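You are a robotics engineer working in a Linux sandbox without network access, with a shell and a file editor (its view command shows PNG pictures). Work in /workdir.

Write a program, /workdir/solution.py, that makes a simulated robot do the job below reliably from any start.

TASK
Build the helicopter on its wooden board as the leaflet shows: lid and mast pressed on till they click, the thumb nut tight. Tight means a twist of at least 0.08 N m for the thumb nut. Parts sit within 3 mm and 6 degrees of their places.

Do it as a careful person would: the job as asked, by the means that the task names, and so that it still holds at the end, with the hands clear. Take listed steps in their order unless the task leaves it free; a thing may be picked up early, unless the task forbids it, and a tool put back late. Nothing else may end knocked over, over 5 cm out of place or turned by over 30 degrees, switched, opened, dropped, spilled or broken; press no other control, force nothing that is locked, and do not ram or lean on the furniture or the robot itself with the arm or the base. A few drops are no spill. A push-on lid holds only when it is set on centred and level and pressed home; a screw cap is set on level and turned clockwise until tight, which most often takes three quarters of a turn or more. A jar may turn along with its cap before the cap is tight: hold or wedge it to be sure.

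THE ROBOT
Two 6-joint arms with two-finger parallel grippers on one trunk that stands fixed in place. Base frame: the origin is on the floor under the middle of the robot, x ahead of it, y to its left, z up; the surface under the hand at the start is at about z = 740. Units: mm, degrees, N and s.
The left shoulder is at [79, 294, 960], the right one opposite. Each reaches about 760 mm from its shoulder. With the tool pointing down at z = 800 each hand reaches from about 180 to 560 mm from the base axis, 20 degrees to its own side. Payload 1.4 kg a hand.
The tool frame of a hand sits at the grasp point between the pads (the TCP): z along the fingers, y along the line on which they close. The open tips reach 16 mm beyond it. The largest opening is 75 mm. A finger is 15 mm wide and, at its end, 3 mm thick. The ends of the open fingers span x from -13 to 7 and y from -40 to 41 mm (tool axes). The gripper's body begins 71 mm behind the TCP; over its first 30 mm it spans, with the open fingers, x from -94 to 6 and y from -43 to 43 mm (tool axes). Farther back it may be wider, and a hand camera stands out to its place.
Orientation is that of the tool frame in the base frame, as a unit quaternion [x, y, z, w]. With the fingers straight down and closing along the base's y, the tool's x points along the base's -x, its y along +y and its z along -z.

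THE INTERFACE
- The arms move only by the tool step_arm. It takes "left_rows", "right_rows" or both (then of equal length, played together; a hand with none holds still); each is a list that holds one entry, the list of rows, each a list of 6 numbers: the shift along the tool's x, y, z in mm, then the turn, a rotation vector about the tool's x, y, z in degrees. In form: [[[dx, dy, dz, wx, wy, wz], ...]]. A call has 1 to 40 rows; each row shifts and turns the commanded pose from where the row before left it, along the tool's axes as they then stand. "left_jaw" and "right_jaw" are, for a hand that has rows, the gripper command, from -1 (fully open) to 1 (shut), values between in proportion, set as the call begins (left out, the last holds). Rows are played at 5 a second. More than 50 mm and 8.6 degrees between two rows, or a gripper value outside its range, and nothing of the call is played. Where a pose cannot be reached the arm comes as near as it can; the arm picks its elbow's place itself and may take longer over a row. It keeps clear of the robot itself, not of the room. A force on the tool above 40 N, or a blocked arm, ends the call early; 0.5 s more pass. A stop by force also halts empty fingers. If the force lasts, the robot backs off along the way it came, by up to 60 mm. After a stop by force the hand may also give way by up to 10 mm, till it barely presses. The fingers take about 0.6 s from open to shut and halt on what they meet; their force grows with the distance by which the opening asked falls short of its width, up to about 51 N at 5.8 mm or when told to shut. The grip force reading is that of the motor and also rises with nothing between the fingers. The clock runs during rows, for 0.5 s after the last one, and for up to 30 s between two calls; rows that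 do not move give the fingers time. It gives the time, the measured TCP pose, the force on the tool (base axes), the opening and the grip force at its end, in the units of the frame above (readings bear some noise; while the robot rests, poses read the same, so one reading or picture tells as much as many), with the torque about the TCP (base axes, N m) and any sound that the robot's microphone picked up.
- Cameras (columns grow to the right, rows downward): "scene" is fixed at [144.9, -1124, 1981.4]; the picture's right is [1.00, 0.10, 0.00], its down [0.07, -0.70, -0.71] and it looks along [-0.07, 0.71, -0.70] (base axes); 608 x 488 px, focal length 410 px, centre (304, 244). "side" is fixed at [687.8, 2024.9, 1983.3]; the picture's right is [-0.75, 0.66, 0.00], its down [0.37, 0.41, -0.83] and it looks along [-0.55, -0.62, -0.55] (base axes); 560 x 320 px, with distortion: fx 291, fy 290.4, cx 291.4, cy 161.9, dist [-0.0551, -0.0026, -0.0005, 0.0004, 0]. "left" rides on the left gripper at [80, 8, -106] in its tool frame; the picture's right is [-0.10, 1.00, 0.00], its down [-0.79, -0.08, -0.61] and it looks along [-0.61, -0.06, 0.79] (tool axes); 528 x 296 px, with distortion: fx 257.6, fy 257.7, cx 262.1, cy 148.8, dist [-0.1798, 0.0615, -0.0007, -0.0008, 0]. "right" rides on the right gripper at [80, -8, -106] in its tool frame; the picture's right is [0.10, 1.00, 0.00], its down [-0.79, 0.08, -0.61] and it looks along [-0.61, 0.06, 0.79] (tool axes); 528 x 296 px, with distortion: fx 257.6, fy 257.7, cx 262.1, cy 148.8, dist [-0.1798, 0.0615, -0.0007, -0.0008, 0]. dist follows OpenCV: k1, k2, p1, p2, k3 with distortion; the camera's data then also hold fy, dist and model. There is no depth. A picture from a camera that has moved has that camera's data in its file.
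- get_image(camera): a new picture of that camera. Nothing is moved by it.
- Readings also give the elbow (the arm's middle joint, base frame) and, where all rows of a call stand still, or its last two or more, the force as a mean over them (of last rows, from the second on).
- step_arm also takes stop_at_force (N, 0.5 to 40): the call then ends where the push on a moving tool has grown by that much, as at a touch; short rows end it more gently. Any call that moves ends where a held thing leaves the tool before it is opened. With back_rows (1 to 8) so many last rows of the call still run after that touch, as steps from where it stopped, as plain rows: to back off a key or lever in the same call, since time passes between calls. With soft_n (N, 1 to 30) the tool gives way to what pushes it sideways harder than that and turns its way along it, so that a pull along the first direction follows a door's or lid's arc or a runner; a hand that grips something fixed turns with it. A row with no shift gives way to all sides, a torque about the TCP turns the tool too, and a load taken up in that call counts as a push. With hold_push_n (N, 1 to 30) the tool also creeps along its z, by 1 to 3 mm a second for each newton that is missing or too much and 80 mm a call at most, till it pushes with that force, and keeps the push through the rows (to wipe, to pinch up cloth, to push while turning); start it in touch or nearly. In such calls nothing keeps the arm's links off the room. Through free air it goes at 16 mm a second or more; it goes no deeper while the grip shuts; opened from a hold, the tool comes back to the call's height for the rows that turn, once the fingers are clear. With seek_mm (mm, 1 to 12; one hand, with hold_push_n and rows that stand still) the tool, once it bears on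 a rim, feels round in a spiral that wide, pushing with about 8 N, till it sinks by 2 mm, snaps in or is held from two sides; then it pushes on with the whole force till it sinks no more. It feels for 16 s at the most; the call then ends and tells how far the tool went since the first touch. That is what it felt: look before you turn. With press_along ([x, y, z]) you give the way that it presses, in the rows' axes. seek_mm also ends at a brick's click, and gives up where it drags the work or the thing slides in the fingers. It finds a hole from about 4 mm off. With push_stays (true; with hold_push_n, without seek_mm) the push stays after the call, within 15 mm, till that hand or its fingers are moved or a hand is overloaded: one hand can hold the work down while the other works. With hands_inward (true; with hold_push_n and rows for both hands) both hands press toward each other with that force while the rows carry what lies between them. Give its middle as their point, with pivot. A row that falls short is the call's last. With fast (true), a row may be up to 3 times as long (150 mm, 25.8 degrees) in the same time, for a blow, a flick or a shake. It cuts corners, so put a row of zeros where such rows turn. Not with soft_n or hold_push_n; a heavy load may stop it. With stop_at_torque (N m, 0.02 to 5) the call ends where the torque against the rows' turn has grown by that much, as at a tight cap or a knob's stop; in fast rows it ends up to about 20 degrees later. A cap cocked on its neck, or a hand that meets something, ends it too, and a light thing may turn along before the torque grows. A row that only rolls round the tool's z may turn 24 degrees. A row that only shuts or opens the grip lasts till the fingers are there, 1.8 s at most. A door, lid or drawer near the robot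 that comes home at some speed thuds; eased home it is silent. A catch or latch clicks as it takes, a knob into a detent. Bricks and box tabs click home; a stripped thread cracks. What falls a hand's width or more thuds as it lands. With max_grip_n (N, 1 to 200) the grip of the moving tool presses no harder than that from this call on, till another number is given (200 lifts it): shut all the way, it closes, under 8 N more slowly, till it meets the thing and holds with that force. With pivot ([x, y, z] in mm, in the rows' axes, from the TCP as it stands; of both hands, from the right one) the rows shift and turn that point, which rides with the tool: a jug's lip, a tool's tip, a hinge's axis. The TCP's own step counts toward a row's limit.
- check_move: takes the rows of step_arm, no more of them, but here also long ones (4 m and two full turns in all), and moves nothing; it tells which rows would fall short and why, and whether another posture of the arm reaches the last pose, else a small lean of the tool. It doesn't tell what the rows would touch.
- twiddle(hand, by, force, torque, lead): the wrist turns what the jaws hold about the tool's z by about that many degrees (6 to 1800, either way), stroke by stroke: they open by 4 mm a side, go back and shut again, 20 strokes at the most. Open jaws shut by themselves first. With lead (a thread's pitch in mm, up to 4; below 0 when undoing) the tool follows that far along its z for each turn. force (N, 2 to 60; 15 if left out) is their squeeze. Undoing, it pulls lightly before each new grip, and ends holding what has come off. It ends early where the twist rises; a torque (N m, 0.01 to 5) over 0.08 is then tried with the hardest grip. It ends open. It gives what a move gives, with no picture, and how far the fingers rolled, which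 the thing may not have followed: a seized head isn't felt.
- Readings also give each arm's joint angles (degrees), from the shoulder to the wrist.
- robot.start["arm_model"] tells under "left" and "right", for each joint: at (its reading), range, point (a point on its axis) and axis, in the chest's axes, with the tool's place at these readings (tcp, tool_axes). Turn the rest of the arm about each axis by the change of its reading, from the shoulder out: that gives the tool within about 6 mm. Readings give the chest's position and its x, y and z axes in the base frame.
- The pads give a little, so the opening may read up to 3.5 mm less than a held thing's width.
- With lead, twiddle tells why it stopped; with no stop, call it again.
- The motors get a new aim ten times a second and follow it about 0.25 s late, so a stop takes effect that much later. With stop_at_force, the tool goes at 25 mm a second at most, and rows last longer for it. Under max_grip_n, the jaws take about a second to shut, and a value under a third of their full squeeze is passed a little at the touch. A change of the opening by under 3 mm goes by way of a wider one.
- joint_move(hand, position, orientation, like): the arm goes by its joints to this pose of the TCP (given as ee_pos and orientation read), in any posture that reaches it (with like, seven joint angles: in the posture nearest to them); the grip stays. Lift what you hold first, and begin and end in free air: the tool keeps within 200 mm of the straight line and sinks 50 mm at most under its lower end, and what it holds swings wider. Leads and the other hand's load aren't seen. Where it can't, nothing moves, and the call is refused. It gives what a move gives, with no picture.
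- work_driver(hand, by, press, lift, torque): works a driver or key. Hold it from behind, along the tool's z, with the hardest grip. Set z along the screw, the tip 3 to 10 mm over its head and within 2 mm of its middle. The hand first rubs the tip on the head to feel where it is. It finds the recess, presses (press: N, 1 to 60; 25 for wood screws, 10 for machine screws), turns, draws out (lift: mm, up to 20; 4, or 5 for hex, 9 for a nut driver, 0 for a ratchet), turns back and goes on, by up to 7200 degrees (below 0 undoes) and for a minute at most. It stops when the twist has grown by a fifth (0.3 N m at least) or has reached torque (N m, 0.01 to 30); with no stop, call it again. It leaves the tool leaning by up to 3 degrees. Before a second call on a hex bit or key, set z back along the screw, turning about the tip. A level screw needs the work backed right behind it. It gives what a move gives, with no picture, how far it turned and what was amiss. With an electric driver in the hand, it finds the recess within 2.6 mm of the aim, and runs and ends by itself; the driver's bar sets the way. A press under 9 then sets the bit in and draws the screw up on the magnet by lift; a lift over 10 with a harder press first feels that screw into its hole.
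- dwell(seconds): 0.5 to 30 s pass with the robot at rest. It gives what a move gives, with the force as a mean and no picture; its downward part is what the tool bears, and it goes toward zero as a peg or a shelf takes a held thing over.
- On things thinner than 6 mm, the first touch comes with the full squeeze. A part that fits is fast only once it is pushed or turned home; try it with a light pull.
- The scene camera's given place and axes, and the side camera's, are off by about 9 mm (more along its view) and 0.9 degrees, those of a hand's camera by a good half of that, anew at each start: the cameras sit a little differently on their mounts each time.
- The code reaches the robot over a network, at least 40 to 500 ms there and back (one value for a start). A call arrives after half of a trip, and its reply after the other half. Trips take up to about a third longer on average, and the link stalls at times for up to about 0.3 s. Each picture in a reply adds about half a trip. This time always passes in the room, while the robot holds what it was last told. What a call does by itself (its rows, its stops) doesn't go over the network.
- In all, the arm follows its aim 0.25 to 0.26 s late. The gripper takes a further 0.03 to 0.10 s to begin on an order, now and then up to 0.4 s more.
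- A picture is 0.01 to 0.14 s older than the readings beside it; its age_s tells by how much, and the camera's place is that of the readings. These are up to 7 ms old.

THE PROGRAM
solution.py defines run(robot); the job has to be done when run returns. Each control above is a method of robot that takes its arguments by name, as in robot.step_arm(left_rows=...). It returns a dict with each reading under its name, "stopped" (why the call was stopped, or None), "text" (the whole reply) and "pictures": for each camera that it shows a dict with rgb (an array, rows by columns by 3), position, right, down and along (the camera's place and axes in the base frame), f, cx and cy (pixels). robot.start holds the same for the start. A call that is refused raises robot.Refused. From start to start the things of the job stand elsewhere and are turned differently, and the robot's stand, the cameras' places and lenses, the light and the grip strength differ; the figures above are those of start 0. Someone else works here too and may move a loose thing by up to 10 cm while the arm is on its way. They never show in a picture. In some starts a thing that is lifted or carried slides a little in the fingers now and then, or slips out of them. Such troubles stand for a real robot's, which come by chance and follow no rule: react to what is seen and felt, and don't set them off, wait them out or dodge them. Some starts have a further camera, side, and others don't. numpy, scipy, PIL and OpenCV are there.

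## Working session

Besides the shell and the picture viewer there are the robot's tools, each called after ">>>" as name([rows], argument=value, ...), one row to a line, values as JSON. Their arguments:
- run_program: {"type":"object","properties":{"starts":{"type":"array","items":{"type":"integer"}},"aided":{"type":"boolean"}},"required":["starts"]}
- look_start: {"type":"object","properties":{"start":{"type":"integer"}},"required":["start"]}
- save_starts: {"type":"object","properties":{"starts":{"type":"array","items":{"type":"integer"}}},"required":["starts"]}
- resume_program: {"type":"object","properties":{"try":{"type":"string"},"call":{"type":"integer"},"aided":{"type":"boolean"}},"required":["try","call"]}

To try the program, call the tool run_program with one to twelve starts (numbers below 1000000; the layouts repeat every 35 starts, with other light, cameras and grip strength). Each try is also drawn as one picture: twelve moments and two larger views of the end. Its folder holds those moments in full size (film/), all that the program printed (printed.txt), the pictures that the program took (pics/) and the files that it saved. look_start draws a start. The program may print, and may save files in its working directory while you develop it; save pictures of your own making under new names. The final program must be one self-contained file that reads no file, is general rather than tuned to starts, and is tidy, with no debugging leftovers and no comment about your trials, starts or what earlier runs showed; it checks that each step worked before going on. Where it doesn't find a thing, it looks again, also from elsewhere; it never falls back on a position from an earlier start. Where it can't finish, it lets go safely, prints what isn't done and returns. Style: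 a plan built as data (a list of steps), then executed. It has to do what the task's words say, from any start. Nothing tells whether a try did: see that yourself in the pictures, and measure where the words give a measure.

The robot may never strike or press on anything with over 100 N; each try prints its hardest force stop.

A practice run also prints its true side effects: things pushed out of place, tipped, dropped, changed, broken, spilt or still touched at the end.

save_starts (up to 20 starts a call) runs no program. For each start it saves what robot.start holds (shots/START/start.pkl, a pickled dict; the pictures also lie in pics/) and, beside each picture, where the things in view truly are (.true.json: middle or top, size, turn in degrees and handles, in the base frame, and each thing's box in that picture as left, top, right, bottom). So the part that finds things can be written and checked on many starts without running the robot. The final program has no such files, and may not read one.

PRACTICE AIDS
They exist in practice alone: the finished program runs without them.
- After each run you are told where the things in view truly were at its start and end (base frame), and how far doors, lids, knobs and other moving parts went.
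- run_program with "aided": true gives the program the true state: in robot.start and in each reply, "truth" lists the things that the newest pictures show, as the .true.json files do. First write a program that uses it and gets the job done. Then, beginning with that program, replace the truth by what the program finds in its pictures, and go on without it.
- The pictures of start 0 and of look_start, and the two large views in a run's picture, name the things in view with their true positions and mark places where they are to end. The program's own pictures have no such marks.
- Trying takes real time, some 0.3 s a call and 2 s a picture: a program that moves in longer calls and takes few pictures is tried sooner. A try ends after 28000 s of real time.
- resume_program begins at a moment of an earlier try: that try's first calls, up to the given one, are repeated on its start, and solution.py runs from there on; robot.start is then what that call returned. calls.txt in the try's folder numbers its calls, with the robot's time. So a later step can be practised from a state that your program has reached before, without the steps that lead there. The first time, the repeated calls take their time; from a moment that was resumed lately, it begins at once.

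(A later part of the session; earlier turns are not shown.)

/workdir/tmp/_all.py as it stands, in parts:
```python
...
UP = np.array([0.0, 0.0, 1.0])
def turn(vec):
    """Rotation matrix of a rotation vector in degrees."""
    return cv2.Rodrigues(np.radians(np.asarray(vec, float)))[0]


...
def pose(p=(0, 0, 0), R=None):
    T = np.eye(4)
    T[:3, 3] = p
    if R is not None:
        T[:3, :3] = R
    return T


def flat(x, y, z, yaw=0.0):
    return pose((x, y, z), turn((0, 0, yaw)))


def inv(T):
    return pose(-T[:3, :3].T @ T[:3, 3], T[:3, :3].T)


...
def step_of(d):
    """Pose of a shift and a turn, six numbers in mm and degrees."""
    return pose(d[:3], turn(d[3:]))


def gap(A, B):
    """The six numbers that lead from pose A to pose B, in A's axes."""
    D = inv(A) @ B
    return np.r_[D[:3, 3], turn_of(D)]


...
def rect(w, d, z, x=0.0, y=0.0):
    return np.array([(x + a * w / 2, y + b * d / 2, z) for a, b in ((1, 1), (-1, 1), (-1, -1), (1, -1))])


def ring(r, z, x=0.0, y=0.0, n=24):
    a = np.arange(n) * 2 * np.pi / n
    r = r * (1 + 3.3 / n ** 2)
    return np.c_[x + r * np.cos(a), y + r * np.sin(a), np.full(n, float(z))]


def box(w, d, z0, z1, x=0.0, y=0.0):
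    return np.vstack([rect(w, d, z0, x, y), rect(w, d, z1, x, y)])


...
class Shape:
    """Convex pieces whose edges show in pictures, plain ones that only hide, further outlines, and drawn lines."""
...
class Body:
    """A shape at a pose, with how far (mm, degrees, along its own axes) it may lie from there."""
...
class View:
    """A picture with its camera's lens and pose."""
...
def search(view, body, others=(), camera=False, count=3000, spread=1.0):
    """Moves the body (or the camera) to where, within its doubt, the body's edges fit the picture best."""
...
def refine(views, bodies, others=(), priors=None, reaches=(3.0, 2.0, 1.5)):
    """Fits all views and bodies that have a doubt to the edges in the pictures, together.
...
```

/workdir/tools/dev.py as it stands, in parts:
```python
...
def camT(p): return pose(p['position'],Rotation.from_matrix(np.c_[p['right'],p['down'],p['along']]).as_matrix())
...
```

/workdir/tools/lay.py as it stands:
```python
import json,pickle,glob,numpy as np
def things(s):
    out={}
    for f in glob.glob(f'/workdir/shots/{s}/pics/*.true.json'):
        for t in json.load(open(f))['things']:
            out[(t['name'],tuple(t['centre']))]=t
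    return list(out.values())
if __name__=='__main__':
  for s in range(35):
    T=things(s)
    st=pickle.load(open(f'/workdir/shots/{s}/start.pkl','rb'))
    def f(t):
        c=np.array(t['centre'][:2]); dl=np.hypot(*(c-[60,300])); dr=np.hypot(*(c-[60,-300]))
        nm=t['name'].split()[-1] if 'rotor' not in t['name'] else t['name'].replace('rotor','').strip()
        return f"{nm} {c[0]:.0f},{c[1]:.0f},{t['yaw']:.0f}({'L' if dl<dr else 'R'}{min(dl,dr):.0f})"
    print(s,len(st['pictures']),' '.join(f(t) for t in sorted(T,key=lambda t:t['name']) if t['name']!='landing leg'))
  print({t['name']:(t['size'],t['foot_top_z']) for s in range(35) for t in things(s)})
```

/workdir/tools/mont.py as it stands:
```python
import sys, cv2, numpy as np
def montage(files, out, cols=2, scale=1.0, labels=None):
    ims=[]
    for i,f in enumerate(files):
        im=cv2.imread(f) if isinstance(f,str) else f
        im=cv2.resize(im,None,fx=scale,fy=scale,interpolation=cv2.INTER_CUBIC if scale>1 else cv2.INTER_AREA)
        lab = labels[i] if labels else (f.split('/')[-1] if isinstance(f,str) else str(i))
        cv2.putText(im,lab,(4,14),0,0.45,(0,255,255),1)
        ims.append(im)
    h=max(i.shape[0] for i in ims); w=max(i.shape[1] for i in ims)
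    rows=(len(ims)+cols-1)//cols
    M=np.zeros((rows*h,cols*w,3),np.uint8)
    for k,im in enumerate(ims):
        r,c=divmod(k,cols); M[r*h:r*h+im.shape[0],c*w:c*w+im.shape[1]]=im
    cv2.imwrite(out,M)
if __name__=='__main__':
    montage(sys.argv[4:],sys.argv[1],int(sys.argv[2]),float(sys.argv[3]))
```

View /workdir/tmp/m.png

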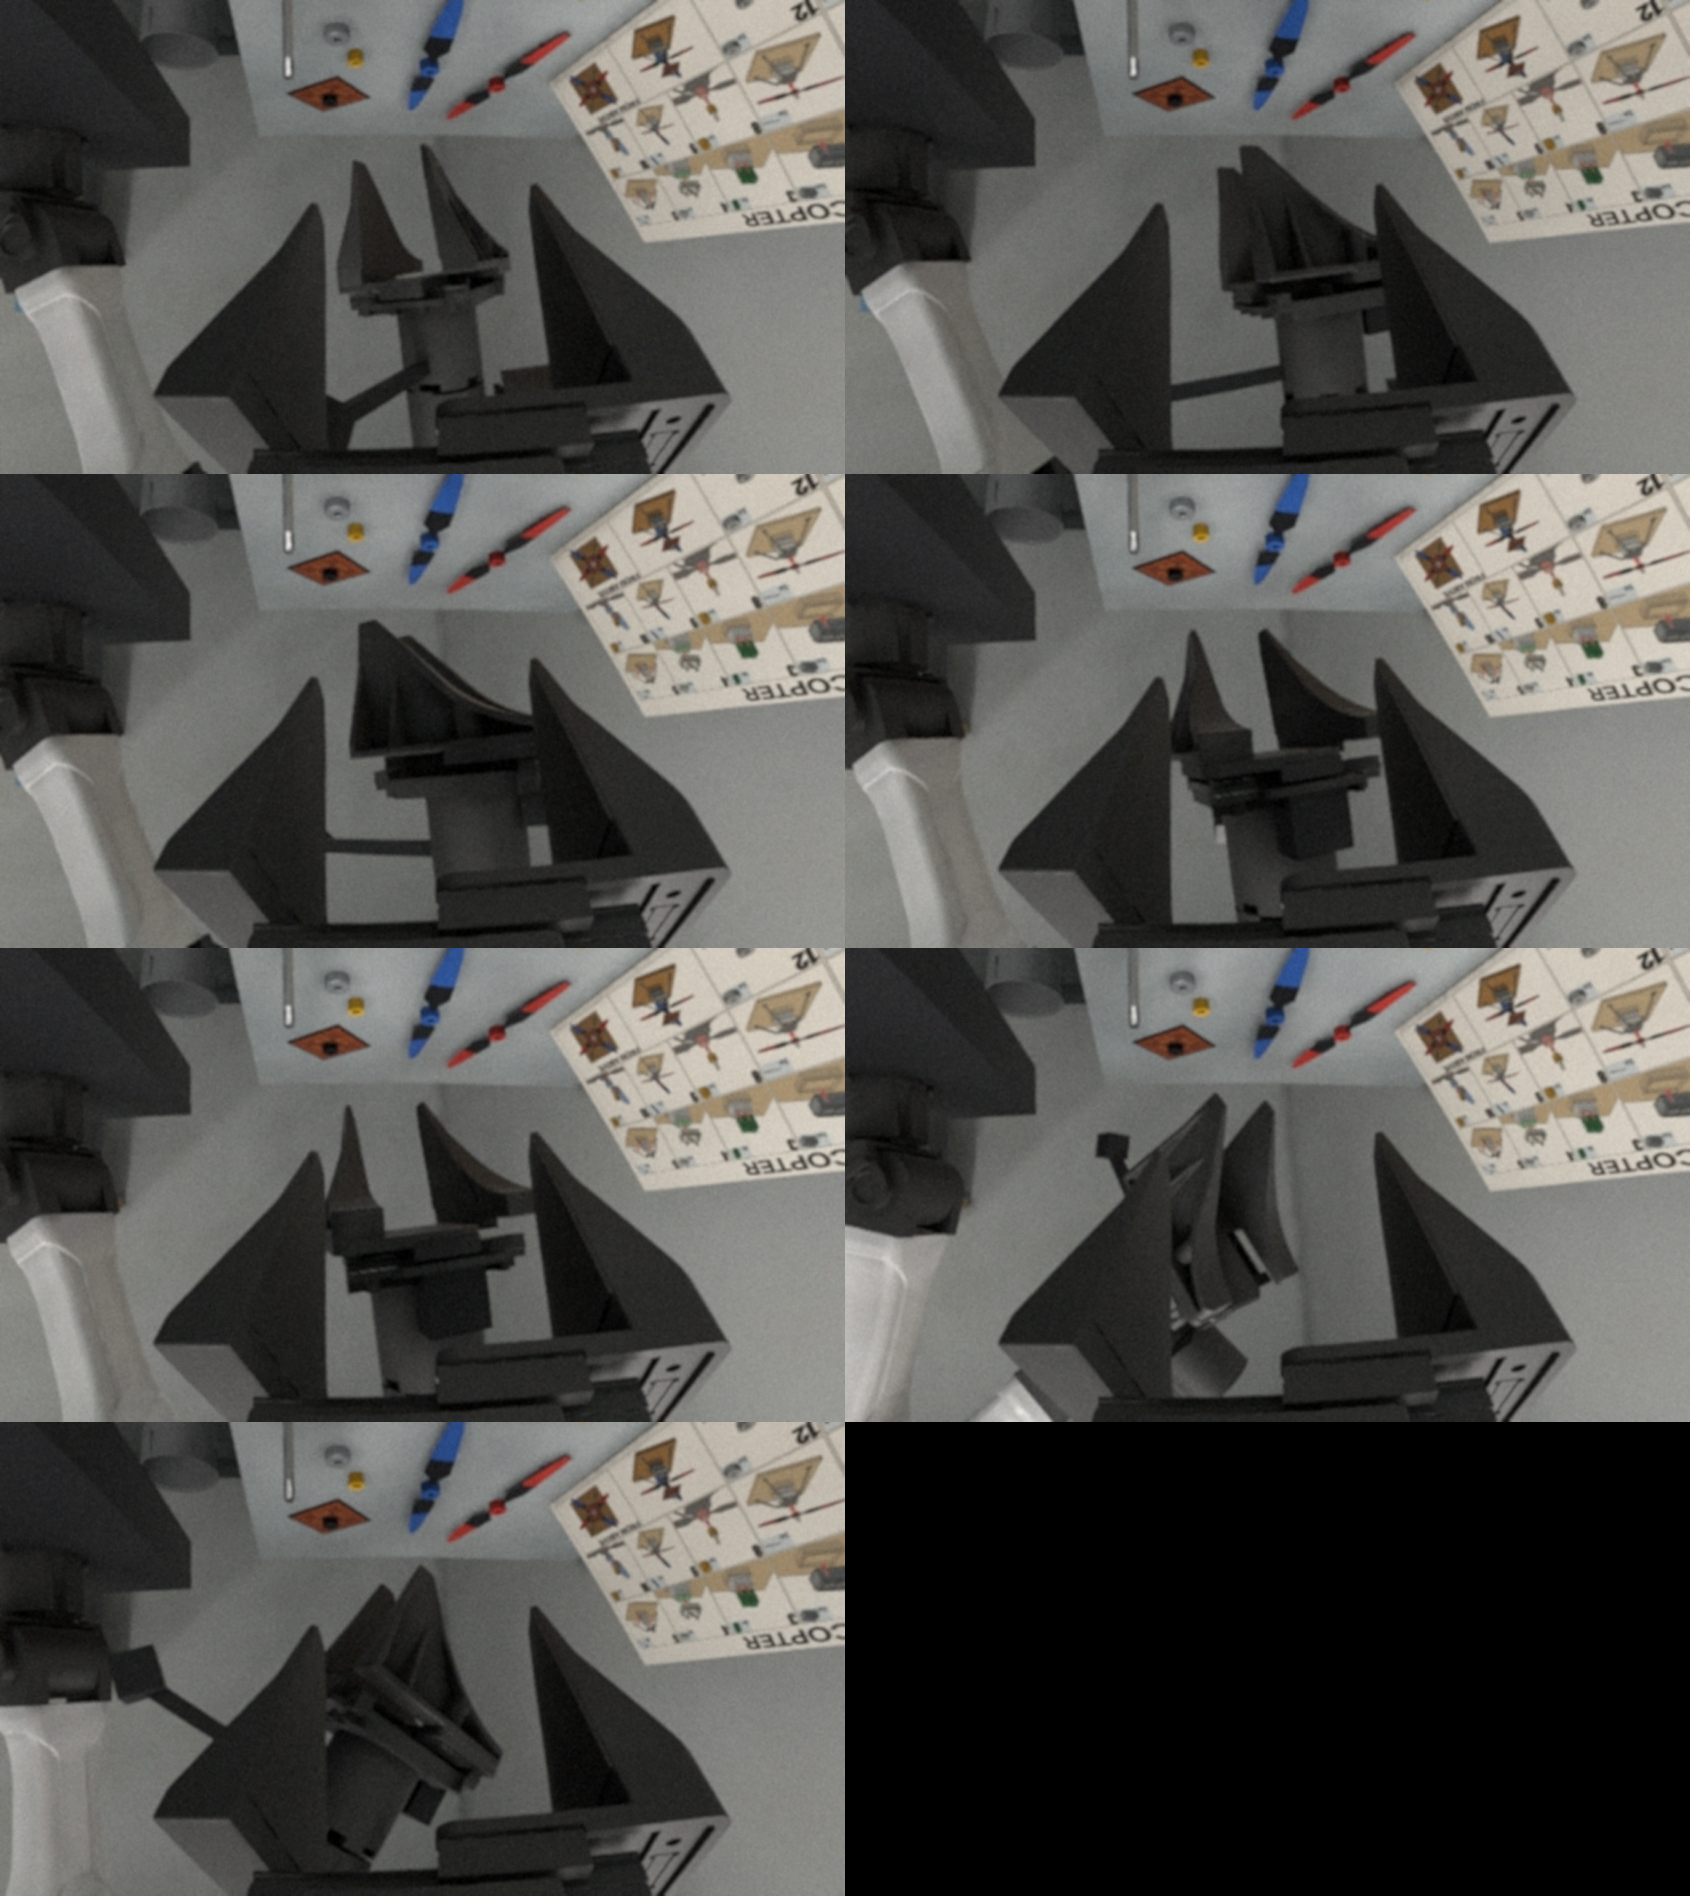

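View /workdir/start0/pics/000_scene.png

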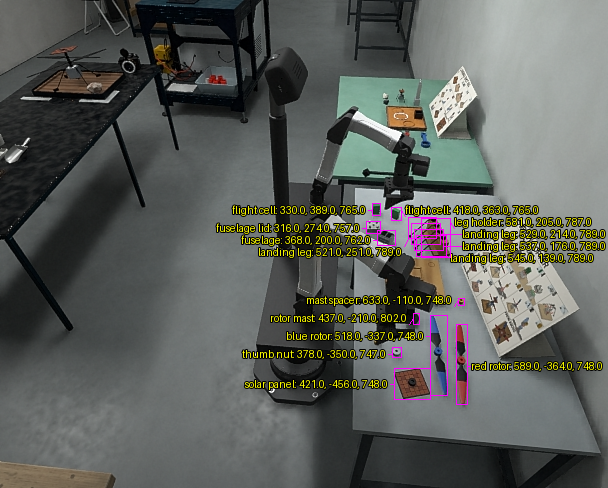

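```bash
cd /workdir; cat > src/d_parts.py <<'EOF'
# ---------------------------------------------------------------- the kit

TABLE = 740.0


def board_shape(W=220.0, b0=5.2, t=21.8, ox=55.8, oy=65.7, top=50.0, px=47.4, py=57.7, floor=44.0, c=78.75, r=12.0):
    walls = [box((ox - px) / 2, oy, t, top, s * (ox + px) / 4, 0) for s in (1, -1)]
    walls += [box(ox, (oy - py) / 2, t, top, 0, s * (oy + py) / 4) for s in (1, -1)]
    lines = [(rect(*size), UP) for size in ((px, py, top), (ox, oy, top), (ox, oy, t), (px, py, floor))]
    lines += [(np.array([a, b]), UP) for a, b in zip(rect(ox, oy, t), rect(ox, oy, top))]
    circles = [(ring(r, t, x, y), UP) for x, y, _ in rect(2 * c, 2 * c, 0)]
    return Shape([box(W, W, b0, t)], walls + [box(ox, oy, t, floor)], lines, circles)


EOF
cat > tmp/t2.py <<'EOF'
import sys; sys.path.insert(0,'tools')
from dev import *
S=board_shape()
for s in (5,9):
    L=pickle.load(open(f'runs/007_start{s}/log.pkl','rb')); B=L['B']
    rd=lambda r,h: pose(r[h+'_ee_pos'],Rotation.from_quat(r[h+'_orientation']).as_matrix())
    az=np.degrees(np.arctan2(B[1]+300,B[0]-60)); d=turn((0,0,az))
    off=None;T0=None
    print('start',s,B,az)
    for l in L['log']:
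        if l['name'] in('side',): continue
        R=rd(l['r'],'right')
        if T0 is None: T0=l['cmd']; R0=R
        line=f"{l['name']:6s} cmd {(l['cmd'][:3,3]-T0[:3,3])@d} read {(R[:3,3]-R0[:3,3])@d} F {np.array(l['r']['right_ft_force'])@d}"
        if l.get('p'):
            C=camT(l['p']); v=View(l['p'],C if off is None else C@off,(15,15,15,4,4,4) if off is None else (3,3,3,1,1,1))
            b=Body(S,flat(B[0],B[1],740))
            if off is None:
                search(v,b,camera=True,count=20000); search(v,b,camera=True,spread=.3)
            else: search(v,b,camera=True)
            v.sigma=np.array([15,15,15,4,4,4.]); refine([v],[b])
            Tt=v.T@inv(C)@R
            if off is None: Tt0=Tt
            off=gap(C,v.T); off=step_of(off)
            line+=f" true {(Tt[:3,3]-Tt0[:3,3])@d} m {b.match:.2f} z {Tt[2,3]:.1f}"
        if s==5 or l['name'] in ('lat','press','touch'): print(line)
EOF
python tmp/t2.py
```

```text
start 5 [465. -70. 765.] 29.592296359357977
zero   cmd [0. 0. 0.] read [0. 0. 0.] F [ 0.68 -0.62  1.8 ]
zero   cmd [0. 0. 0.] read [-0.09  0.05  0.  ] F [0.11 0.4  1.5 ]
zero   cmd [0. 0. 0.] read [-0.09  0.05 -0.1 ] F [ 0.16 -1.13  1.9 ]
zero   cmd [0. 0. 0.] read [-0.17  0.1  -0.2 ] F [0.41 0.11 1.7 ]
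zero   cmd [0. 0. 0.] read [-0.17  0.1  -0.2 ] F [-0.14 -0.04  0.6 ]
zero   cmd [0. 0. 0.] read [-0.17  0.1  -0.3 ] F [-0.16 -0.48  0.6 ]
zero   cmd [0. 0. 0.] read [-0.22  0.01 -0.3 ] F [-0.45  0.02  0.7 ]
zero   cmd [0. 0. 0.] read [-0.31  0.06 -0.4 ] F [0.1  0.98 0.8 ]
lat    cmd [0. 0. 0.] read [-0.31  0.06 -0.4 ] F [-0.95 -0.26  0.7 ] true [0. 0. 0.] m 0.61 z 847.4
lat    cmd [-0.   0.8  0. ] read [ 1.16  0.83 -0.7 ] F [-3.67  0.02  0.1 ] true [ 1.44 -0.07 -0.3 ] m 0.61 z 847.1
lat    cmd [-0.   1.6  0. ] read [ 1.14  1.19 -0.7 ] F [ 0.04 -0.94  1.7 ] true [ 1.35 -0.04 -0.25] m 0.61 z 847.1
lat    cmd [0.  2.4 0. ] read [ 1.45  1.94 -0.9 ] F [-6.6   0.53 -0.1 ] true [ 1.45  1.35 -0.24] m 0.61 z 847.1
lat    cmd [0.  3.2 0. ] read [ 1.61  2.42 -0.8 ] F [-4.46 -0.57 -0.5 ] true [ 1.6   1.31 -0.36] m 0.60 z 847.0
lat    cmd [-0.  4.  0.] read [ 1.77  2.91 -1.  ] F [-4.28 -0.45  0.5 ] true [ 1.94  1.83 -0.96] m 0.61 z 846.4
lat    cmd [0.  3.2 0. ] read [ 1.62  2.65 -1.  ] F [ 1.76 -0.54  1.  ] true [ 1.84  1.93 -1.06] m 0.61 z 846.3
lat    cmd [0.  2.4 0. ] read [ 0.56  2.21 -1.5 ] F [2.45 0.68 1.  ] true [ 0.64  1.7  -1.48] m 0.61 z 845.9
lat    cmd [-0.   1.6  0. ] read [ 0.67  1.58 -1.6 ] F [1.86 0.44 0.3 ] true [ 0.78  1.75 -1.57] m 0.60 z 845.8
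lat    cmd [-0.   0.8  0. ] read [ 0.64  1.13 -1.6 ] F [ 0.96 -0.54  0.3 ] true [ 0.7   1.77 -1.5 ] m 0.60 z 845.9
lat    cmd [0. 0. 0.] read [ 1.7  -0.05 -0.6 ] F [-4.06  0.35 -0.2 ] true [ 1.69  1.18 -0.25] m 0.61 z 847.1
lat    cmd [ 0.  -0.8  0. ] read [ 1.64 -1.16 -0.5 ] F [-1.41  0.34  0.5 ] true [ 1.82 -0.03 -0.1 ] m 0.60 z 847.3
lat    cmd [ 0.  -1.6  0. ] read [ 1.64 -1.16 -0.5 ] F [-1.48  0.03  0.7 ] true [ 1.82 -0.1  -0.04] m 0.61 z 847.3
lat    cmd [-0.  -2.4  0. ] read [ 1.79 -2.51 -0.9 ] F [-1.55  1.11  1.  ] true [ 2.07 -1.06 -0.47] m 0.61 z 846.9
lat    cmd [ 0.  -3.2  0. ] read [ 1.67 -3.94 -0.8 ] F [-1.08  0.73  0.1 ] true [ 1.88 -2.69 -0.59] m 0.60 z 846.8
lat    cmd [ 0. -4.  0.] read [ 1.67 -3.94 -0.8 ] F [-0.84  0.13 -0.1 ] true [ 1.9  -2.74 -0.61] m 0.60 z 846.8
lat    cmd [-0.  -3.2  0. ] read [ 1.67 -3.94 -0.8 ] F [-1.23  0.47  0.6 ] true [ 1.84 -2.78 -0.64] m 0.61 z 846.7
lat    cmd [-0.  -2.4  0. ] read [ 1.66 -3.36 -0.9 ] F [-3.1   0.61  0.4 ] true [ 1.79 -2.84 -0.65] m 0.60 z 846.7
lat    cmd [ 0.  -1.6  0. ] read [ 0.73 -2.37 -1.5 ] F [ 2.64 -0.01 -0.2 ] true [ 0.76 -2.75 -1.42] m 0.60 z 846.0
lat    cmd [ 0.  -0.8  0. ] read [ 0.74 -1.34 -1.7 ] F [-1.71 -0.18 -0.5 ] true [ 0.8  -2.52 -1.65] m 0.60 z 845.7
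lat    cmd [0. 0. 0.] read [ 0.56 -0.43 -1.8 ] F [-0.03  0.36  0.4 ] true [ 0.52 -1.58 -1.51] m 0.60 z 845.9
rad    cmd [0. 0. 0.] read [ 0.56 -0.43 -1.8 ] F [ 0.29 -0.51  0.  ] true [ 0.5  -1.57 -1.54] m 0.61 z 845.8
rad    cmd [0.8 0.  0. ] read [ 1.96 -1.   -1.8 ] F [-5.95  0.05 -0.5 ]
rad    cmd [1.6 0.  0. ] read [ 2.97 -0.65 -1.6 ] F [-5.05 -0.58 -0.2 ] true [ 3.03 -1.54 -1.06] m 0.60 z 846.3
rad    cmd [ 2.4 -0.   0. ] read [ 3.83 -0.34 -0.7 ] F [-3.99 -0.95  0.4 ]
rad    cmd [ 3.2 -0.   0. ] read [ 3.88 -0.25 -0.7 ] F [-4.27 -0.22  0.2 ] true [ 4.21 -1.59 -0.53] m 0.61 z 846.9
rad    cmd [ 4. -0.  0.] read [ 5.26 -0.46 -0.9 ] F [-4.66 -0.11 -0.4 ]
rad    cmd [ 3.2 -0.   0. ] read [ 5.17 -0.41 -0.7 ] F [ 1.17 -0.78  1.6 ] true [ 5.71 -1.45 -0.27] m 0.61 z 847.1
rad    cmd [ 2.4 -0.   0. ] read [ 2.68 -0.95 -2.5 ] F [ 4.15 -1.2   0.  ]
rad    cmd [1.6 0.  0. ] read [ 1.54 -0.53 -3.  ] F [ 4.47 -1.04 -0.2 ] true [ 1.26 -1.21 -3.41] m 0.61 z 844.0
rad    cmd [0.8 0.  0. ] read [ 0.46 -1.41 -3.6 ] F [ 4.05  0.46 -0.4 ]
rad    cmd [0. 0. 0.] read [ 0.11 -0.41 -3.3 ] F [3.77 0.16 0.  ] true [ 0.1  -1.04 -3.55] m 0.62 z 843.8
rad    cmd [-0.8 -0.   0. ] read [-0.43 -0.56 -3.6 ] F [ 4.76 -0.52  0.3 ]
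rad    cmd [-1.6 -0.   0. ] read [-1.8  -0.94 -3.1 ] F [ 7.2 -1.1  0.1] true [-1.87 -1.28 -3.44] m 0.60 z 843.9
rad    cmd [-2.4  0.   0. ] read [-3.78 -0.38 -2.5 ] F [ 5.04 -0.45  0.2 ]
rad    cmd [-3.2  0.   0. ] read [-3.78 -0.38 -2.6 ] F [ 3.52 -0.28  0.2 ] true [-4.08 -1.12 -2.96] m 0.60 z 844.4
rad    cmd [-4.  0.  0.] read [-4.36 -0.4  -3.3 ] F [4.58 0.16 0.1 ]
rad    cmd [-3.2  0.   0. ] read [-4.36 -0.4  -3.3 ] F [ 4.7  -0.02  0.  ] true [-4.47 -0.87 -3.53] m 0.60 z 843.9
rad    cmd [-2.4  0.   0. ] read [-2.14 -0.74 -1.4 ] F [-4.19 -0.49 -0.2 ]
rad    cmd [-1.6 -0.   0. ] read [-0.64 -0.32 -1.4 ] F [-3.89  0.03 -0.2 ] true [-0.47 -1.28 -0.84] m 0.61 z 846.5
rad    cmd [-0.8 -0.   0. ] read [ 0.34 -0.42 -1.6 ] F [-5.03 -0.36  0.9 ]
rad    cmd [0. 0. 0.] read [ 1.8  -0.68 -0.3 ] F [-4.78  0.3   0.  ] true [ 2.01 -1.24  0.13] m 0.60 z 847.5
ver    cmd [0. 0. 0.] read [ 1.8  -0.68 -0.3 ] F [-3.87  0.47 -0.6 ] true [ 1.95 -1.18  0.12] m 0.62 z 847.5
ver    cmd [0.  0.  0.8] read [ 1.85 -0.59 -0.3 ] F [-3.72 -0.07 -0.3 ]
ver    cmd [0.  0.  1.6] read [ 1.88 -0.95  0.5 ] F [-4.09 -0.32 -0.4 ] true [ 2.04 -1.46  0.9 ] m 0.61 z 848.3
ver    cmd [0.  0.  2.4] read [ 1.66 -0.71  0.6 ] F [2.11 0.07 1.4 ]
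ver    cmd [0.  0.  3.2] read [ 1.43 -0.93  1.7 ] F [-3.5  -0.08 -1.6 ] true [ 1.33 -1.11  1.82] m 0.61 z 849.2
ver    cmd [0. 0. 4.] read [ 1.56 -0.08  2.8 ] F [ 3.7  -0.37  0.8 ]
ver    cmd [0.  0.  3.2] read [ 1.68 -0.49  2.9 ] F [-0.5  -0.06 -0.1 ] true [ 1.84 -0.7   2.94] m 0.60 z 850.3
ver    cmd [0.  0.  2.4] read [ 0.81 -0.8   1.4 ] F [ 0.79 -0.22  0.4 ]
ver    cmd [0.  0.  1.6] read [-0.02 -0.45  0.2 ] F [ 1.46 -0.26  0.7 ] true [-0.09 -0.79  0.35] m 0.60 z 847.7
ver    cmd [0.  0.  0.8] read [ 0.45 -0.02  0.4 ] F [-0.27 -0.08  0.2 ]
ver    cmd [0. 0. 0.] read [ 0.52  0.51 -0.3 ] F [-4.05 -0.46  0.5 ] true [ 0.49 -0.53  0.1 ] m 0.61 z 847.5
ver    cmd [ 0.   0.  -0.8] read [ 0.36  0.03 -1.2 ] F [ 0.93 -0.99  0.8 ]
ver    cmd [ 0.   0.  -1.6] read [ 0.51  0.29 -1.5 ] F [-0.8  -0.81  1.2 ] true [ 0.67 -0.6  -0.93] m 0.62 z 846.5
ver    cmd [ 0.   0.  -2.4] read [ 0.77  0.14 -2.8 ] F [ 0.88 -0.27  1.7 ]
ver    cmd [ 0.   0.  -3.2] read [ 0.77  0.14 -2.9 ] F [-1.61 -0.81  0.6 ] true [ 0.72 -0.35 -2.39] m 0.62 z 845.0
ver    cmd [ 0.  0. -4.] read [ 0.62 -0.12 -5.2 ] F [-5.92 -0.09  0.4 ]
ver    cmd [ 0.   0.  -3.2] read [ 1.76  0.27 -4.4 ] F [-3.57 -0.62  0.2 ] true [ 1.91 -0.57 -4.1 ] m 0.61 z 843.3
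ver    cmd [ 0.   0.  -2.4] read [ 2.33  0.06 -3.  ] F [-4.06  0.35 -0.4 ]
ver    cmd [ 0.   0.  -1.6] read [ 2.26 -0.48 -2.7 ] F [ 1.9 -0.5 -0.4] true [ 2.49 -0.45 -2.73] m 0.60 z 844.6
ver    cmd [ 0.   0.  -0.8] read [ 2.17 -0.43 -2.8 ] F [ 2.05 -0.24  0.5 ]
ver    cmd [0. 0. 0.] read [ 2.05 -0.24 -2.1 ] F [-2.43 -1.04  0.3 ] true [ 2.12 -0.68 -2.12] m 0.60 z 845.3
above  cmd [-70.16  28.34 -55.  ] read [-69.33  30.4  -54.3 ] F [-0.52 -0.51  2.5 ]
touch  cmd [ -70.16   28.34 -100.  ] read [-68.6   29.87 -73.3 ] F [-0.71 -0.63  1.7 ]
rest   cmd [-69.88  29.22 -71.4 ] read [-68.72  29.25 -73.5 ] F [-3.04  0.92  1.5 ]
up     cmd [-69.88  29.22 -61.4 ] read [-69.08  29.22 -65.1 ] F [ 3.12  0.64 -0.9 ]
press  cmd [-69.88  29.22 -66.4 ] read [-68.57  29.51 -67.4 ] F [ 0.4  -0.92  0.5 ]
press  cmd [-69.88  29.22 -69.4 ] read [-68.73  29.83 -70.6 ] F [ 0.45 -0.02  1.6 ]
press  cmd [-69.88  29.22 -71.4 ] read [-68.7  29.7 -72.8] F [-1.87  0.14  0.8 ] true [-68.18  28.82 -72.08] m 0.47 z 775.3
press  cmd [-69.88  29.22 -73.4 ] read [-68.51  29.82 -73.7 ] F [-1.34  0.07  2.8 ]
press  cmd [-69.88  29.22 -75.4 ] read [-68.73  29.83 -74.2 ] F [-1.55  0.31  7.  ]
press  cmd [-69.88  29.22 -77.4 ] read [-69.17  30.08 -74.6 ] F [-0.98 -0.71 12.5 ]
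press  cmd [-69.88  29.22 -80.4 ] read [-69.3   30.04 -75.1 ] F [-0.9  -0.18 15.7 ]
press  cmd [-69.88  29.22 -83.4 ] read [-69.71  29.93 -75.9 ] F [-0.48  0.16 22.9 ] true [-68.2   28.58 -72.96] m 0.47 z 774.4
press  cmd [-69.88  29.22 -87.4 ] read [-70.43  29.88 -77.  ] F [-1.82 -0.58 27.9 ]
press  cmd [-69.88  29.22 -91.4 ] read [-72.01  29.74 -80.5 ] F [-2.13 -0.51 30.  ]
press  cmd [-69.88  29.22 -96.4 ] read [-74.04  29.4  -82.5 ] F [-3.1  -0.19 36.  ]
press  cmd [ -69.88   29.22 -101.4 ] read [-70.22  30.45 -75.6 ] F [ 0.55  0.15 16.4 ] true [-68.64  29.64 -73.12] m 0.46 z 774.3
press  cmd [-69.88  29.22 -91.4 ] read [-74.49  30.23 -83.  ] F [ 0.68  0.19 40.3 ]
press  cmd [-69.88  29.22 -81.4 ] read [-72.26  30.11 -77.6 ] F [-1.51 -0.64 28.  ]
press  cmd [-69.88  29.22 -71.4 ] read [-69.81  30.56 -74.9 ] F [ 2.98  0.38 13.3 ] true [-68.45  29.7  -72.86] m 0.46 z 774.5
press  cmd [-69.88  29.22 -61.4 ] read [-72.33  30.38 -72.7 ] F [-0.06 -0.31 -1.4 ]
hold   cmd [-69.88  29.22 -71.4 ] read [-73.11  30.02 -75.6 ] F [ 1.34 -0.07 17.5 ]
rest   cmd [-74.4   29.37 -73.7 ] read [-73.11  30.02 -75.6 ] F [ 0.76 -0.08 16.8 ]
up     cmd [-74.4   29.37 -58.7 ] read [-73.3  29.9 -69.9] F [ 1.19  0.47 -2.4 ]
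start 9 [ 365. -170.  765.] 23.085133672808276
lat    cmd [0. 0. 0.] read [-0.32  0.03 -0.3 ] F [-0.38  0.38  0.4 ] true [0. 0. 0.] m 0.58 z 853.6
lat    cmd [-0.   0.8  0. ] read [-0.58  0.68 -1.2 ] F [-2.08  0.23 -0.2 ] true [-0.74  0.22 -1.05] m 0.56 z 852.5
lat    cmd [-0.   1.6  0. ] read [-0.36  1.46 -1.3 ] F [-0.41 -0.7  -0.4 ] true [-0.33 -0.17 -1.12] m 0.56 z 852.5
lat    cmd [-0.   2.4  0. ] read [-0.46  2.48 -1.5 ] F [-1.19 -0.25  1.2 ] true [-0.5   0.93 -1.06] m 0.57 z 852.5
lat    cmd [-0.   3.2  0. ] read [-0.43  2.57 -1.5 ] F [-1.39 -0.71  1.  ] true [-0.43  1.05 -1.14] m 0.57 z 852.4
lat    cmd [0. 4. 0.] read [-0.31  3.61 -1.5 ] F [-1.06 -1.72 -0.7 ] true [-0.41  1.93 -1.18] m 0.56 z 852.4
lat    cmd [-0.   3.2  0. ] read [-0.07  3.4  -1.8 ] F [-1.29 -0.21  0.5 ] true [-0.11  1.97 -1.28] m 0.56 z 852.3
lat    cmd [-0.   2.4  0. ] read [-0.07  3.4  -1.8 ] F [-1.59  0.35  0.1 ] true [-0.1   1.99 -1.36] m 0.56 z 852.2
lat    cmd [-0.   1.6  0. ] read [ 0.19  1.98 -1.5 ] F [-2.13 -0.4   0.1 ] true [ 0.17  1.85 -1.48] m 0.57 z 852.1
lat    cmd [-0.   0.8  0. ] read [ 0.22  1.54 -1.4 ] F [0.7  0.36 0.  ] true [ 0.29  1.65 -1.57] m 0.57 z 852.0
lat    cmd [0. 0. 0.] read [ 0.18  0.68 -1.8 ] F [-1.79 -0.11 -0.4 ] true [ 0.22  0.74 -1.35] m 0.57 z 852.2
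lat    cmd [ 0.  -0.8  0. ] read [ 0.21  0.24 -1.6 ] F [-0.77 -0.54  0.3 ] true [ 0.27  0.32 -1.34] m 0.57 z 852.2
lat    cmd [ 0.  -1.6  0. ] read [ 0.57 -1.22 -1.6 ] F [-2.09  1.22 -0.8 ] true [ 0.73 -1.06 -1.51] m 0.58 z 852.1
lat    cmd [ 0.  -2.4  0. ] read [ 0.65 -1.8  -1.7 ] F [-0.09  0.8  -0.2 ] true [ 0.9  -1.68 -1.55] m 0.58 z 852.0
lat    cmd [-0.  -3.2  0. ] read [ 0.45 -2.26 -1.6 ] F [-1.11  1.23  0.3 ] true [ 0.44 -1.86 -1.52] m 0.57 z 852.1
lat    cmd [-0. -4.  0.] read [ 0.68 -3.01 -1.6 ] F [-0.83 -0.41 -0.7 ] true [ 0.63 -2.91 -1.53] m 0.58 z 852.1
lat    cmd [ 0.  -3.2  0. ] read [ 0.69 -2.47 -1.5 ] F [-1.35  0.14 -0.1 ] true [ 0.61 -2.93 -1.41] m 0.58 z 852.2
lat    cmd [ 0.  -2.4  0. ] read [ 0.49 -2.17 -1.6 ] F [-0.19  0.84  1.6 ] true [ 0.58 -3.08 -1.31] m 0.58 z 852.3
lat    cmd [ 0.  -1.6  0. ] read [ 0.55 -1.76 -1.5 ] F [-1.27  0.33 -1.  ] true [ 0.5  -3.02 -1.33] m 0.57 z 852.3
lat    cmd [ 0.  -0.8  0. ] read [ 0.32 -0.79 -2.  ] F [0.79 0.32 0.2 ] true [ 0.18 -2.16 -1.96] m 0.59 z 851.6
lat    cmd [0. 0. 0.] read [ 0.55 -0.24 -1.8 ] F [-2.34 -0.63 -1.2 ] true [ 0.55 -2.04 -1.72] m 0.58 z 851.9
touch  cmd [ -72.92   20.21 -100.  ] read [-72.6   21.71 -75.  ] F [1.   0.55 3.3 ]
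press  cmd [-72.92  20.21 -67.6 ] read [-72.67  22.06 -69.9 ] F [-0.24  0.97  2.5 ]
press  cmd [-72.92  20.21 -70.6 ] read [-72.64  22.38 -72.9 ] F [-0.84  0.58  1.4 ]
press  cmd [-72.92  20.21 -72.6 ] read [-72.35  22.03 -74.8 ] F [-0.83  0.35  0.7 ] true [-72.05  19.95 -74.22] m 0.45 z 779.4
press  cmd [-72.92  20.21 -74.6 ] read [-72.62  21.93 -75.5 ] F [-0.32  0.03  9.1 ]
press  cmd [-72.92  20.21 -76.6 ] read [-72.79  21.78 -76.  ] F [-0.64  0.27 18.6 ]
press  cmd [-72.92  20.21 -78.6 ] read [-72.81  21.47 -76.3 ] F [-2.27  0.53 23.8 ]
press  cmd [-72.92  20.21 -81.6 ] read [-74.62  21.05 -78.2 ] F [-1.56  0.67 29.8 ]
press  cmd [-72.92  20.21 -84.6 ] read [-77.17  20.94 -80.3 ] F [-1.69 -0.91 34.8 ] true [-71.48  19.94 -74.92] m 0.45 z 778.7
press  cmd [-72.92  20.21 -88.6 ] read [-73.36  21.7  -76.3 ] F [ 0.37 -0.92 21.2 ]
press  cmd [-72.92  20.21 -92.6 ] read [-73.26  22.2  -76.1 ] F [ 1.72 -0.3  18.2 ]
press  cmd [-72.92  20.21 -97.6 ] read [-72.97  21.86 -75.9 ] F [-0.33  0.25 12.9 ]
press  cmd [ -72.92   20.21 -102.6 ] read [-72.62  21.93 -75.6 ] F [-2.03 -0.44  5.6 ] true [-71.92  20.06 -75.16] m 0.45 z 778.4
press  cmd [-72.92  20.21 -92.6 ] read [-72.78  23.08 -75.7 ] F [-0.83  0.35  6.3 ]
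press  cmd [-72.92  20.21 -82.6 ] read [-73.05  21.68 -75.7 ] F [-0.28  0.12  9.1 ]
press  cmd [-72.92  20.21 -72.6 ] read [-73.06  21.9  -75.4 ] F [ 1.81 -0.34 10.5 ] true [-72.27  20.08 -74.61] m 0.45 z 779.0
press  cmd [-72.92  20.21 -62.6 ] read [-75.27  22.08 -68.3 ] F [-0.47  0.42 -2.3 ]
```

```bash
cd /workdir; python tools/lay.py; python - <<'EOF'
import pickle
st=pickle.load(open('/workdir/shots/0/start.pkl','rb'))
print(st['arm_model']['right'])
EOF
```

```text
0 4 blue 518,-337,-90(R459) cell 418,363,-122(L364) cell 330,389,-79(L284) fuselage 368,200,150(L324) lid 316,274,-178(L257) holder 581,205,-78(L530) spacer 633,-110,-7(R604) spacer 314,-317,167(R255) red 589,-364,-98(R533) mast 437,-210,-104(R388) panel 421,-456,15(R393) nut 378,-350,-12(R322)
1 4 blue 591,-370,-86(R536) cell 610,15,66(L619) cell 287,84,86(L313) fuselage 261,255,176(L206) lid 418,312,174(L358) holder 470,170,-65(L430) spacer 244,-109,98(R265) spacer 218,-215,-36(R179) red 515,-352,-85(R458) mast 386,-249,57(R330) panel 300,-515,-17(R322) nut 454,-372,-178(R401)
2 4 blue 448,-450,-91(R416) cell 295,216,35(L250) cell 201,143,96(L211) fuselage 230,59,139(L295) lid 350,308,18(L290) holder 439,132,-91(L415) spacer 308,-408,-32(R270) spacer 368,-440,-72(R338) red 549,-429,-75(R506) mast 201,-529,-137(R269) panel 312,-519,98(R334) nut 517,-171,-109(R475)
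3 4 blue 514,-363,-87(R458) board 465,-20,-90(R492) cell 429,354,-84(L373) cell 310,33,15(L366) fuselage 289,126,121(L288) lid 422,209,9(L373) spacer 291,-39,-90(R349) spacer 278,-232,59(R228) red 589,-345,86(R531) mast 397,-235,-77(R343) panel 388,-425,134(R351) nut 316,-130,46(R307)
4 4 blue 533,-346,-108(R475) cell 377,378,75(L326) cell 620,170,67(L575) fuselage 380,156,-62(L351) lid 348,287,-132(L288) holder 538,278,-90(L479) spacer 450,128,-48(L426) spacer 400,-340,179(R342) red 636,-411,-93(R587) mast 405,-210,82(R357) panel 406,-503,8(R401) nut 703,-21,25(R701)
5 4 blue 473,-366,-83(R418) board 465,-70,-90(R466) cell 275,139,115(L269) cell 402,375,106(L350) fuselage 297,63,-93(L335) lid 379,189,-168(L338) spacer 372,-354,-19(R317) spacer 267,-63,26(R315) red 593,-405,-99(R543) mast 290,-176,29(R261) panel 352,-480,-50(R343) nut 344,-304,-57(R284)
6 4 blue 493,-458,102(R461) cell 319,300,-67(L259) cell 307,170,-21(L279) fuselage 301,-125,-93(R298) lid 300,46,-77(L349) holder 468,216,-101(L417) spacer 512,-259,8(R454) spacer 381,-326,-114(R322) red 579,-380,-88(R525) mast 393,-262,5(R335) panel 362,-472,-50(R348) nut 326,-328,58(R267)
7 4 blue 506,-405,-94(R458) board 415,-70,-90(R423) cell 574,16,-46(L587) cell 574,203,59(L523) fuselage 306,102,-44(L316) lid 313,384,-129(L267) spacer 232,-320,-35(R173) spacer 230,-134,85(R238) red 589,-250,-88(R531) mast 311,-240,-56(R258) panel 357,-456,122(R335) nut 280,-328,1(R222)
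8 4 blue 394,-306,95(R334) board 415,-20,-90(R452) cell 350,365,-45(L297) cell 508,396,-20(L458) fuselage 226,-141,0(R230) lid 258,405,66(L224) holder 538,215,-76(L485) spacer 346,168,8(L315) red 505,-334,-90(R446) mast 604,-349,96(R546) panel 287,-417,158(R255) nut 608,-79,78(R591)
9 4 blue 391,-479,-90(R376) board 365,-170,-90(R332) cell 231,-6,-128(R340) cell 334,22,171(L390) fuselage 191,152,-100(L198) lid 355,218,-154(L306) spacer 204,-77,-90(R265) spacer 194,-307,156(R134) red 488,-456,-101(R456) mast 193,-219,-87(R156) panel 283,-662,-162(R425) nut 226,-415,-119(R202)
10 4 blue 402,-466,-93(R380) board 365,-170,-90(R332) cell 201,154,97(L203) cell 264,64,148(L312) fuselage 302,-10,12(R378) lid 478,302,2(L418) spacer 311,-451,-94(R293) spacer 530,-282,-39(R470) red 480,-465,-90(R451) mast 197,-27,-125(R305) panel 258,-601,82(R360) nut 534,-502,-107(R515)
11 4 blue 459,-299,-98(R399) board 415,-20,-90(R452) cell 308,311,146(L248) cell 257,228,99(L210) fuselage 239,-134,-52(R244) lid 468,418,-69(L425) holder 549,249,-112(L492) spacer 573,-13,100(R588) red 575,-283,-96(R515) mast 368,-219,-5(R318) panel 259,-327,-7(R201) nut 357,-310,-179(R297)
12 4 blue 522,-522,-89(R513) board 515,-170,-90(R473) cell 755,33,98(L745) cell 680,152,-110(L637) fuselage 337,1,-17(L408) lid 586,275,-40(L527) spacer 388,-576,-129(R429) spacer 340,-275,42(R281) red 638,-491,-90(R609) mast 330,-200,-154(R288) panel 402,-409,96(R359) nut 692,-377,-86(R637)
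13 4 blue 507,-406,-79(R459) cell 432,238,-169(L377) cell 394,139,172(L371) fuselage 397,432,39(L362) lid 344,234,17(L292) holder 588,239,-65(L532) spacer 307,-142,-115(R293) spacer 401,-402,-166(R356) red 647,-242,95(R590) mast 365,-243,81(R310) panel 338,-528,160(R360) nut 335,-360,33(R281)
14 4 blue 392,-391,86(R344) cell 259,403,-26(L224) cell 182,221,-28(L145) fuselage 387,382,156(L337) lid 304,96,170(L318) holder 500,205,-96(L450) spacer 262,-239,17(R211) spacer 536,-430,57(R493) red 470,-381,-87(R418) mast 179,-185,30(R165) panel 285,-377,-38(R238) nut 213,44,130(L298)
15 4 blue 469,-435,89(R431) cell 290,-138,148(R281) cell 337,23,-151(L392) fuselage 568,294,-5(L508) lid 419,366,-129(L365) holder 516,148,-115(L481) spacer 290,-52,-14(R338) spacer 252,-453,97(R246) red 651,-431,-86(R605) mast 370,-319,-65(R311) panel 345,-431,-101(R314) nut 283,-298,-129(R223)
16 4 blue 451,-408,-103(R406) board 415,-70,-90(R423) cell 251,250,27(L197) cell 309,105,71(L316) fuselage 329,202,129(L286) lid 350,428,-30(L317) spacer 255,-31,-166(R332) spacer 230,-106,-178(R258) red 592,-367,-71(R536) mast 230,-220,93(R188) panel 276,-335,80(R219) nut 300,-218,-153(R254)
17 4 blue 477,-447,-101(R442) board 465,-120,-90(R443) cell 330,292,-15(L270) cell 556,238,142(L500) fuselage 304,100,162(L315) lid 286,2,27(L374) spacer 321,-343,36(R265) spacer 521,-265,159(R462) red 583,-454,-81(R545) mast 281,-101,-142(R297) panel 339,-493,-126(R339) nut 390,-331,51(R331)
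18 4 blue 586,-416,-78(R539) board 465,-120,-90(R443) cell 369,237,-161(L315) cell 395,103,42(L389) fuselage 317,132,-79(L307) lid 301,300,162(L241) spacer 280,-1,71(R371) spacer 285,-313,143(R225) red 698,-432,98(R652) mast 266,-183,-148(R237) panel 410,-427,174(R372) nut 499,-371,69(R445)
19 4 blue 419,-387,-92(R369) board 365,-70,-90(R382) cell 284,201,5(L245) cell 319,288,-94(L259) fuselage 189,-38,154(R292) lid 205,50,18(L289) spacer 181,-155,50(R189) spacer 235,-467,-104(R242) red 495,-401,-97(R447) mast 207,-255,-62(R154) panel 325,-393,97(R281) nut 216,-374,-134(R173)
20 4 blue 551,-484,-88(R524) cell 380,102,103(L376) cell 345,-39,-124(R386) fuselage 412,241,-143(L357) lid 379,39,108(L412) holder 573,120,-73(L544) spacer 484,-642,-131(R545) spacer 408,-353,145(R352) red 634,-495,-85(R606) mast 344,-264,-149(R286) panel 357,-549,4(R388) nut 789,-469,-118(R748)
21 4 blue 443,-332,-87(R384) board 415,-20,-90(R452) cell 331,176,85(L298) cell 305,230,140(L255) fuselage 283,388,97(L240) lid 254,150,-54(L245) holder 493,278,-120(L434) spacer 230,53,153(L300) red 519,-362,-88(R463) mast 231,-65,-124(R291) panel 328,-262,132(R271) nut 668,-361,48(R611)
22 4 blue 530,-416,-89(R484) cell 446,78,-6(L445) cell 275,-88,-176(R302) fuselage 382,92,-125(L383) lid 434,333,117(L375) holder 613,106,-97(L586) spacer 342,-437,0(R314) spacer 300,-268,-63(R242) red 604,-440,-98(R562) mast 420,-540,-38(R433) panel 420,-367,10(R366) nut 285,-492,-47(R296)
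23 4 blue 538,-391,-94(R487) cell 378,247,174(L322) cell 480,265,-172(L421) fuselage 550,344,-15(L492) lid 382,150,-155(L355) holder 557,148,-85(L520) spacer 301,85,-55(L323) spacer 470,-383,33(R418) red 623,-164,-89(R579) mast 281,-418,-35(R251) panel 419,-485,-156(R404) nut 663,-389,57(R610)
24 4 blue 516,-437,-92(R476) board 465,-120,-90(R443) cell 588,57,121(L581) cell 357,282,90(L298) fuselage 323,149,100(L303) lid 489,269,6(L430) spacer 654,-60,-153(R641) spacer 320,-140,71(R305) red 577,-406,-92(R528) mast 377,-354,-80(R322) panel 417,-471,177(R396) nut 719,-337,16(R660)
25 4 blue 479,-353,-88(R422) board 415,-20,-90(R452) cell 443,473,21(L420) cell 308,301,-107(L248) fuselage 381,142,2(L358) lid 323,410,-61(L285) spacer 201,97,22(L247) spacer 293,-185,57(R260) red 537,-384,91(R484) mast 378,-210,-99(R330) panel 342,-370,47(R291) nut 269,-113,-24(R280)
26 4 blue 529,-308,-94(R469) board 465,30,-90(L487) cell 450,346,-49(L393) cell 497,187,14(L451) fuselage 315,345,-40(L259) lid 372,206,70(L326) spacer 385,-147,-62(R359) spacer 417,-269,157(R358) red 611,-262,89(R552) mast 258,4,-44(L356) panel 354,-369,161(R302) nut 454,-129,109(R430)
27 4 blue 445,-347,-87(R388) board 415,-20,-90(R452) cell 290,371,-36(L241) cell 528,369,64(L473) fuselage 255,109,104(L273) lid 294,224,176(L246) spacer 320,-244,-176(R266) spacer 310,-291,43(R250) red 507,-313,-90(R447) mast 238,-48,162(R309) panel 326,-490,165(R327) nut 382,-183,-47(R343)
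28 4 blue 429,-513,-91(R426) cell 404,223,-156(L353) cell 260,-299,43(R200) fuselage 352,54,33(L382) lid 273,147,-76(L262) holder 538,128,-69(L508) spacer 253,-481,-101(R265) spacer 613,-508,-39(R591) red 518,-487,-87(R495) mast 351,-436,9(R321) panel 336,-627,-94(R428) nut 244,-369,101(R197)
29 4 blue 568,-313,-87(R508) board 515,30,-90(L529) cell 388,346,-176(L331) cell 415,268,-85(L356) fuselage 348,-53,171(R379) lid 455,192,-175(L409) spacer 325,41,-176(L371) spacer 336,-153,-177(R313) red 647,-260,-92(R588) mast 417,-140,-67(R391) panel 466,-382,8(R414) nut 296,-250,42(R241)
30 4 blue 500,-328,-75(R441) cell 394,293,57(L334) cell 392,164,-6(L359) fuselage 309,337,78(L252) lid 311,229,35(L261) holder 587,231,-107(L531) spacer 321,-332,-162(R263) spacer 384,-230,96(R331) red 619,-316,-79(R559) mast 297,85,-93(L320) panel 359,-473,153(R345) nut 634,-64,119(R621)
31 4 blue 446,-362,-96(R391) cell 302,302,126(L242) cell 326,237,-50(L273) fuselage 470,462,-129(L441) lid 282,409,-49(L247) holder 517,260,-105(L459) spacer 595,-214,-60(R542) spacer 406,-166,140(R371) red 530,-361,-93(R474) mast 253,-99,-164(R279) panel 315,-322,-9(R256) nut 323,-164,-6(R296)
32 4 blue 449,-500,-164(R437) cell 309,121,-68(L307) cell 457,344,-129(L399) fuselage 395,160,35(L363) lid 396,270,133(L337) holder 587,220,-92(L533) spacer 469,-205,94(R420) spacer 322,-113,-168(R322) red 634,-320,-90(R574) mast 342,-20,29(R397) panel 460,-307,-157(R400) nut 572,-212,-23(R520)
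33 4 blue 525,-451,-99(R489) cell 591,-23,72(R599) cell 380,1,121(L438) fuselage 306,53,57(L349) lid 526,263,-107(L467) holder 510,78,-83(L502) spacer 281,-299,147(R221) spacer 351,-454,131(R329) red 429,-447,-98(R397) mast 292,-186,-102(R258) panel 304,-577,60(R369) nut 325,-361,42(R272)
34 4 blue 460,-315,-90(R400) board 415,-20,-90(R452) cell 310,378,67(L262) cell 386,197,142(L342) fuselage 291,228,145(L242) lid 516,433,-101(L475) holder 554,277,-87(L495) spacer 337,-373,-61(R286) red 521,-348,-88(R463) mast 281,-251,-53(R226) panel 360,-468,-33(R344) nut 582,-222,-165(R528)
{'fuselage': ([56.0, 46.0, 44.0], [740.0, 784.0]), 'flight cell': ([19.0, 32.0, 50.0], [740.0, 790.0]), 'landing leg': ([103.0, 16.0, 98.0], [740.0, 838.0]), 'red rotor': ([300.0, 34.0, 16.0], [740.0, 756.0]), 'mast spacer': ([20.0, 20.0, 16.0], [740.0, 756.0]), 'blue rotor': ([300.0, 34.0, 16.0], [740.0, 756.0]), 'solar panel': ([90.0, 90.0, 16.0], [740.0, 756.0]), 'fuselage lid': ([56.0, 46.0, 35.0], [740.0, 775.0]), 'rotor mast': ([58.0, 58.0, 124.0], [740.0, 864.0]), 'thumb nut': ([28.0, 28.0, 14.0], [740.0, 754.0]), 'leg holder': ([160.0, 70.0, 95.0], [740.0, 835.0]), 'build board': ([220.0, 220.0, 50.0], [740.0, 790.0])}
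{'at': [-24.16, 5.25, 0.0, 98.05, 76.38, 90.44, -23.75], 'range': [[-148.0, 173.0], [-88.0, 118.0], [0.0, 0.0], [2.0, 175.0], [-88.0, 88.0], [2.0, 178.0], [-118.0, 118.0]], 'point': [[60.0, -300.0, -40.9], [78.3, -308.2, 0.0], [78.3, -308.2, 0.0], [100.3, -318.0, 262.9], [330.4, -421.3, 264.9], [366.8, -437.7, 191.2], [330.9, -421.8, 155.6]], 'axis': [[0.0, 0.0, 1.0], [0.4093, 0.9124, 0.0], [0.0, 0.0, 0.0], [0.4093, 0.9124, 0.0], [0.4093, 0.9124, 0.0], [-0.9124, 0.4093, -0.0057], [0.002, -0.0094, -1.0]], 'slides': [False, False, False, False, False, False, False], 'tcp': [287.1, -422.7, 24.5], 'tool_axes': [[-1.0, 0.0072, -0.0021], [0.0073, 0.9999, -0.0094], [0.002, -0.0094, -1.0]]}
```

```bash
cd /workdir; cat > tmp/t1.py <<'EOF'
import sys; sys.path.insert(0,'tools')
from dev import *
fs=sorted(glob.glob('runs/004_start0/pics/0*_[lr]*.png'))[2:]
print(fs)
ims=[cv2.imread(f)[::-1,::-1] for f in fs]
montage(ims,'tmp/m.png',3,1.2)
EOF
python tmp/t1.py
```

```text
['runs/004_start0/pics/002_right.png', 'runs/004_start0/pics/005_right.png', 'runs/004_start0/pics/007_right.png', 'runs/004_start0/pics/009_right.png', 'runs/004_start0/pics/012_right.png', 'runs/004_start0/pics/014_right.png', 'runs/004_start0/pics/018_left.png', 'runs/004_start0/pics/021_left.png', 'runs/004_start0/pics/023_left.png', 'runs/004_start0/pics/025_left.png', 'runs/004_start0/pics/028_left.png', 'runs/004_start0/pics/030_left.png']
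```

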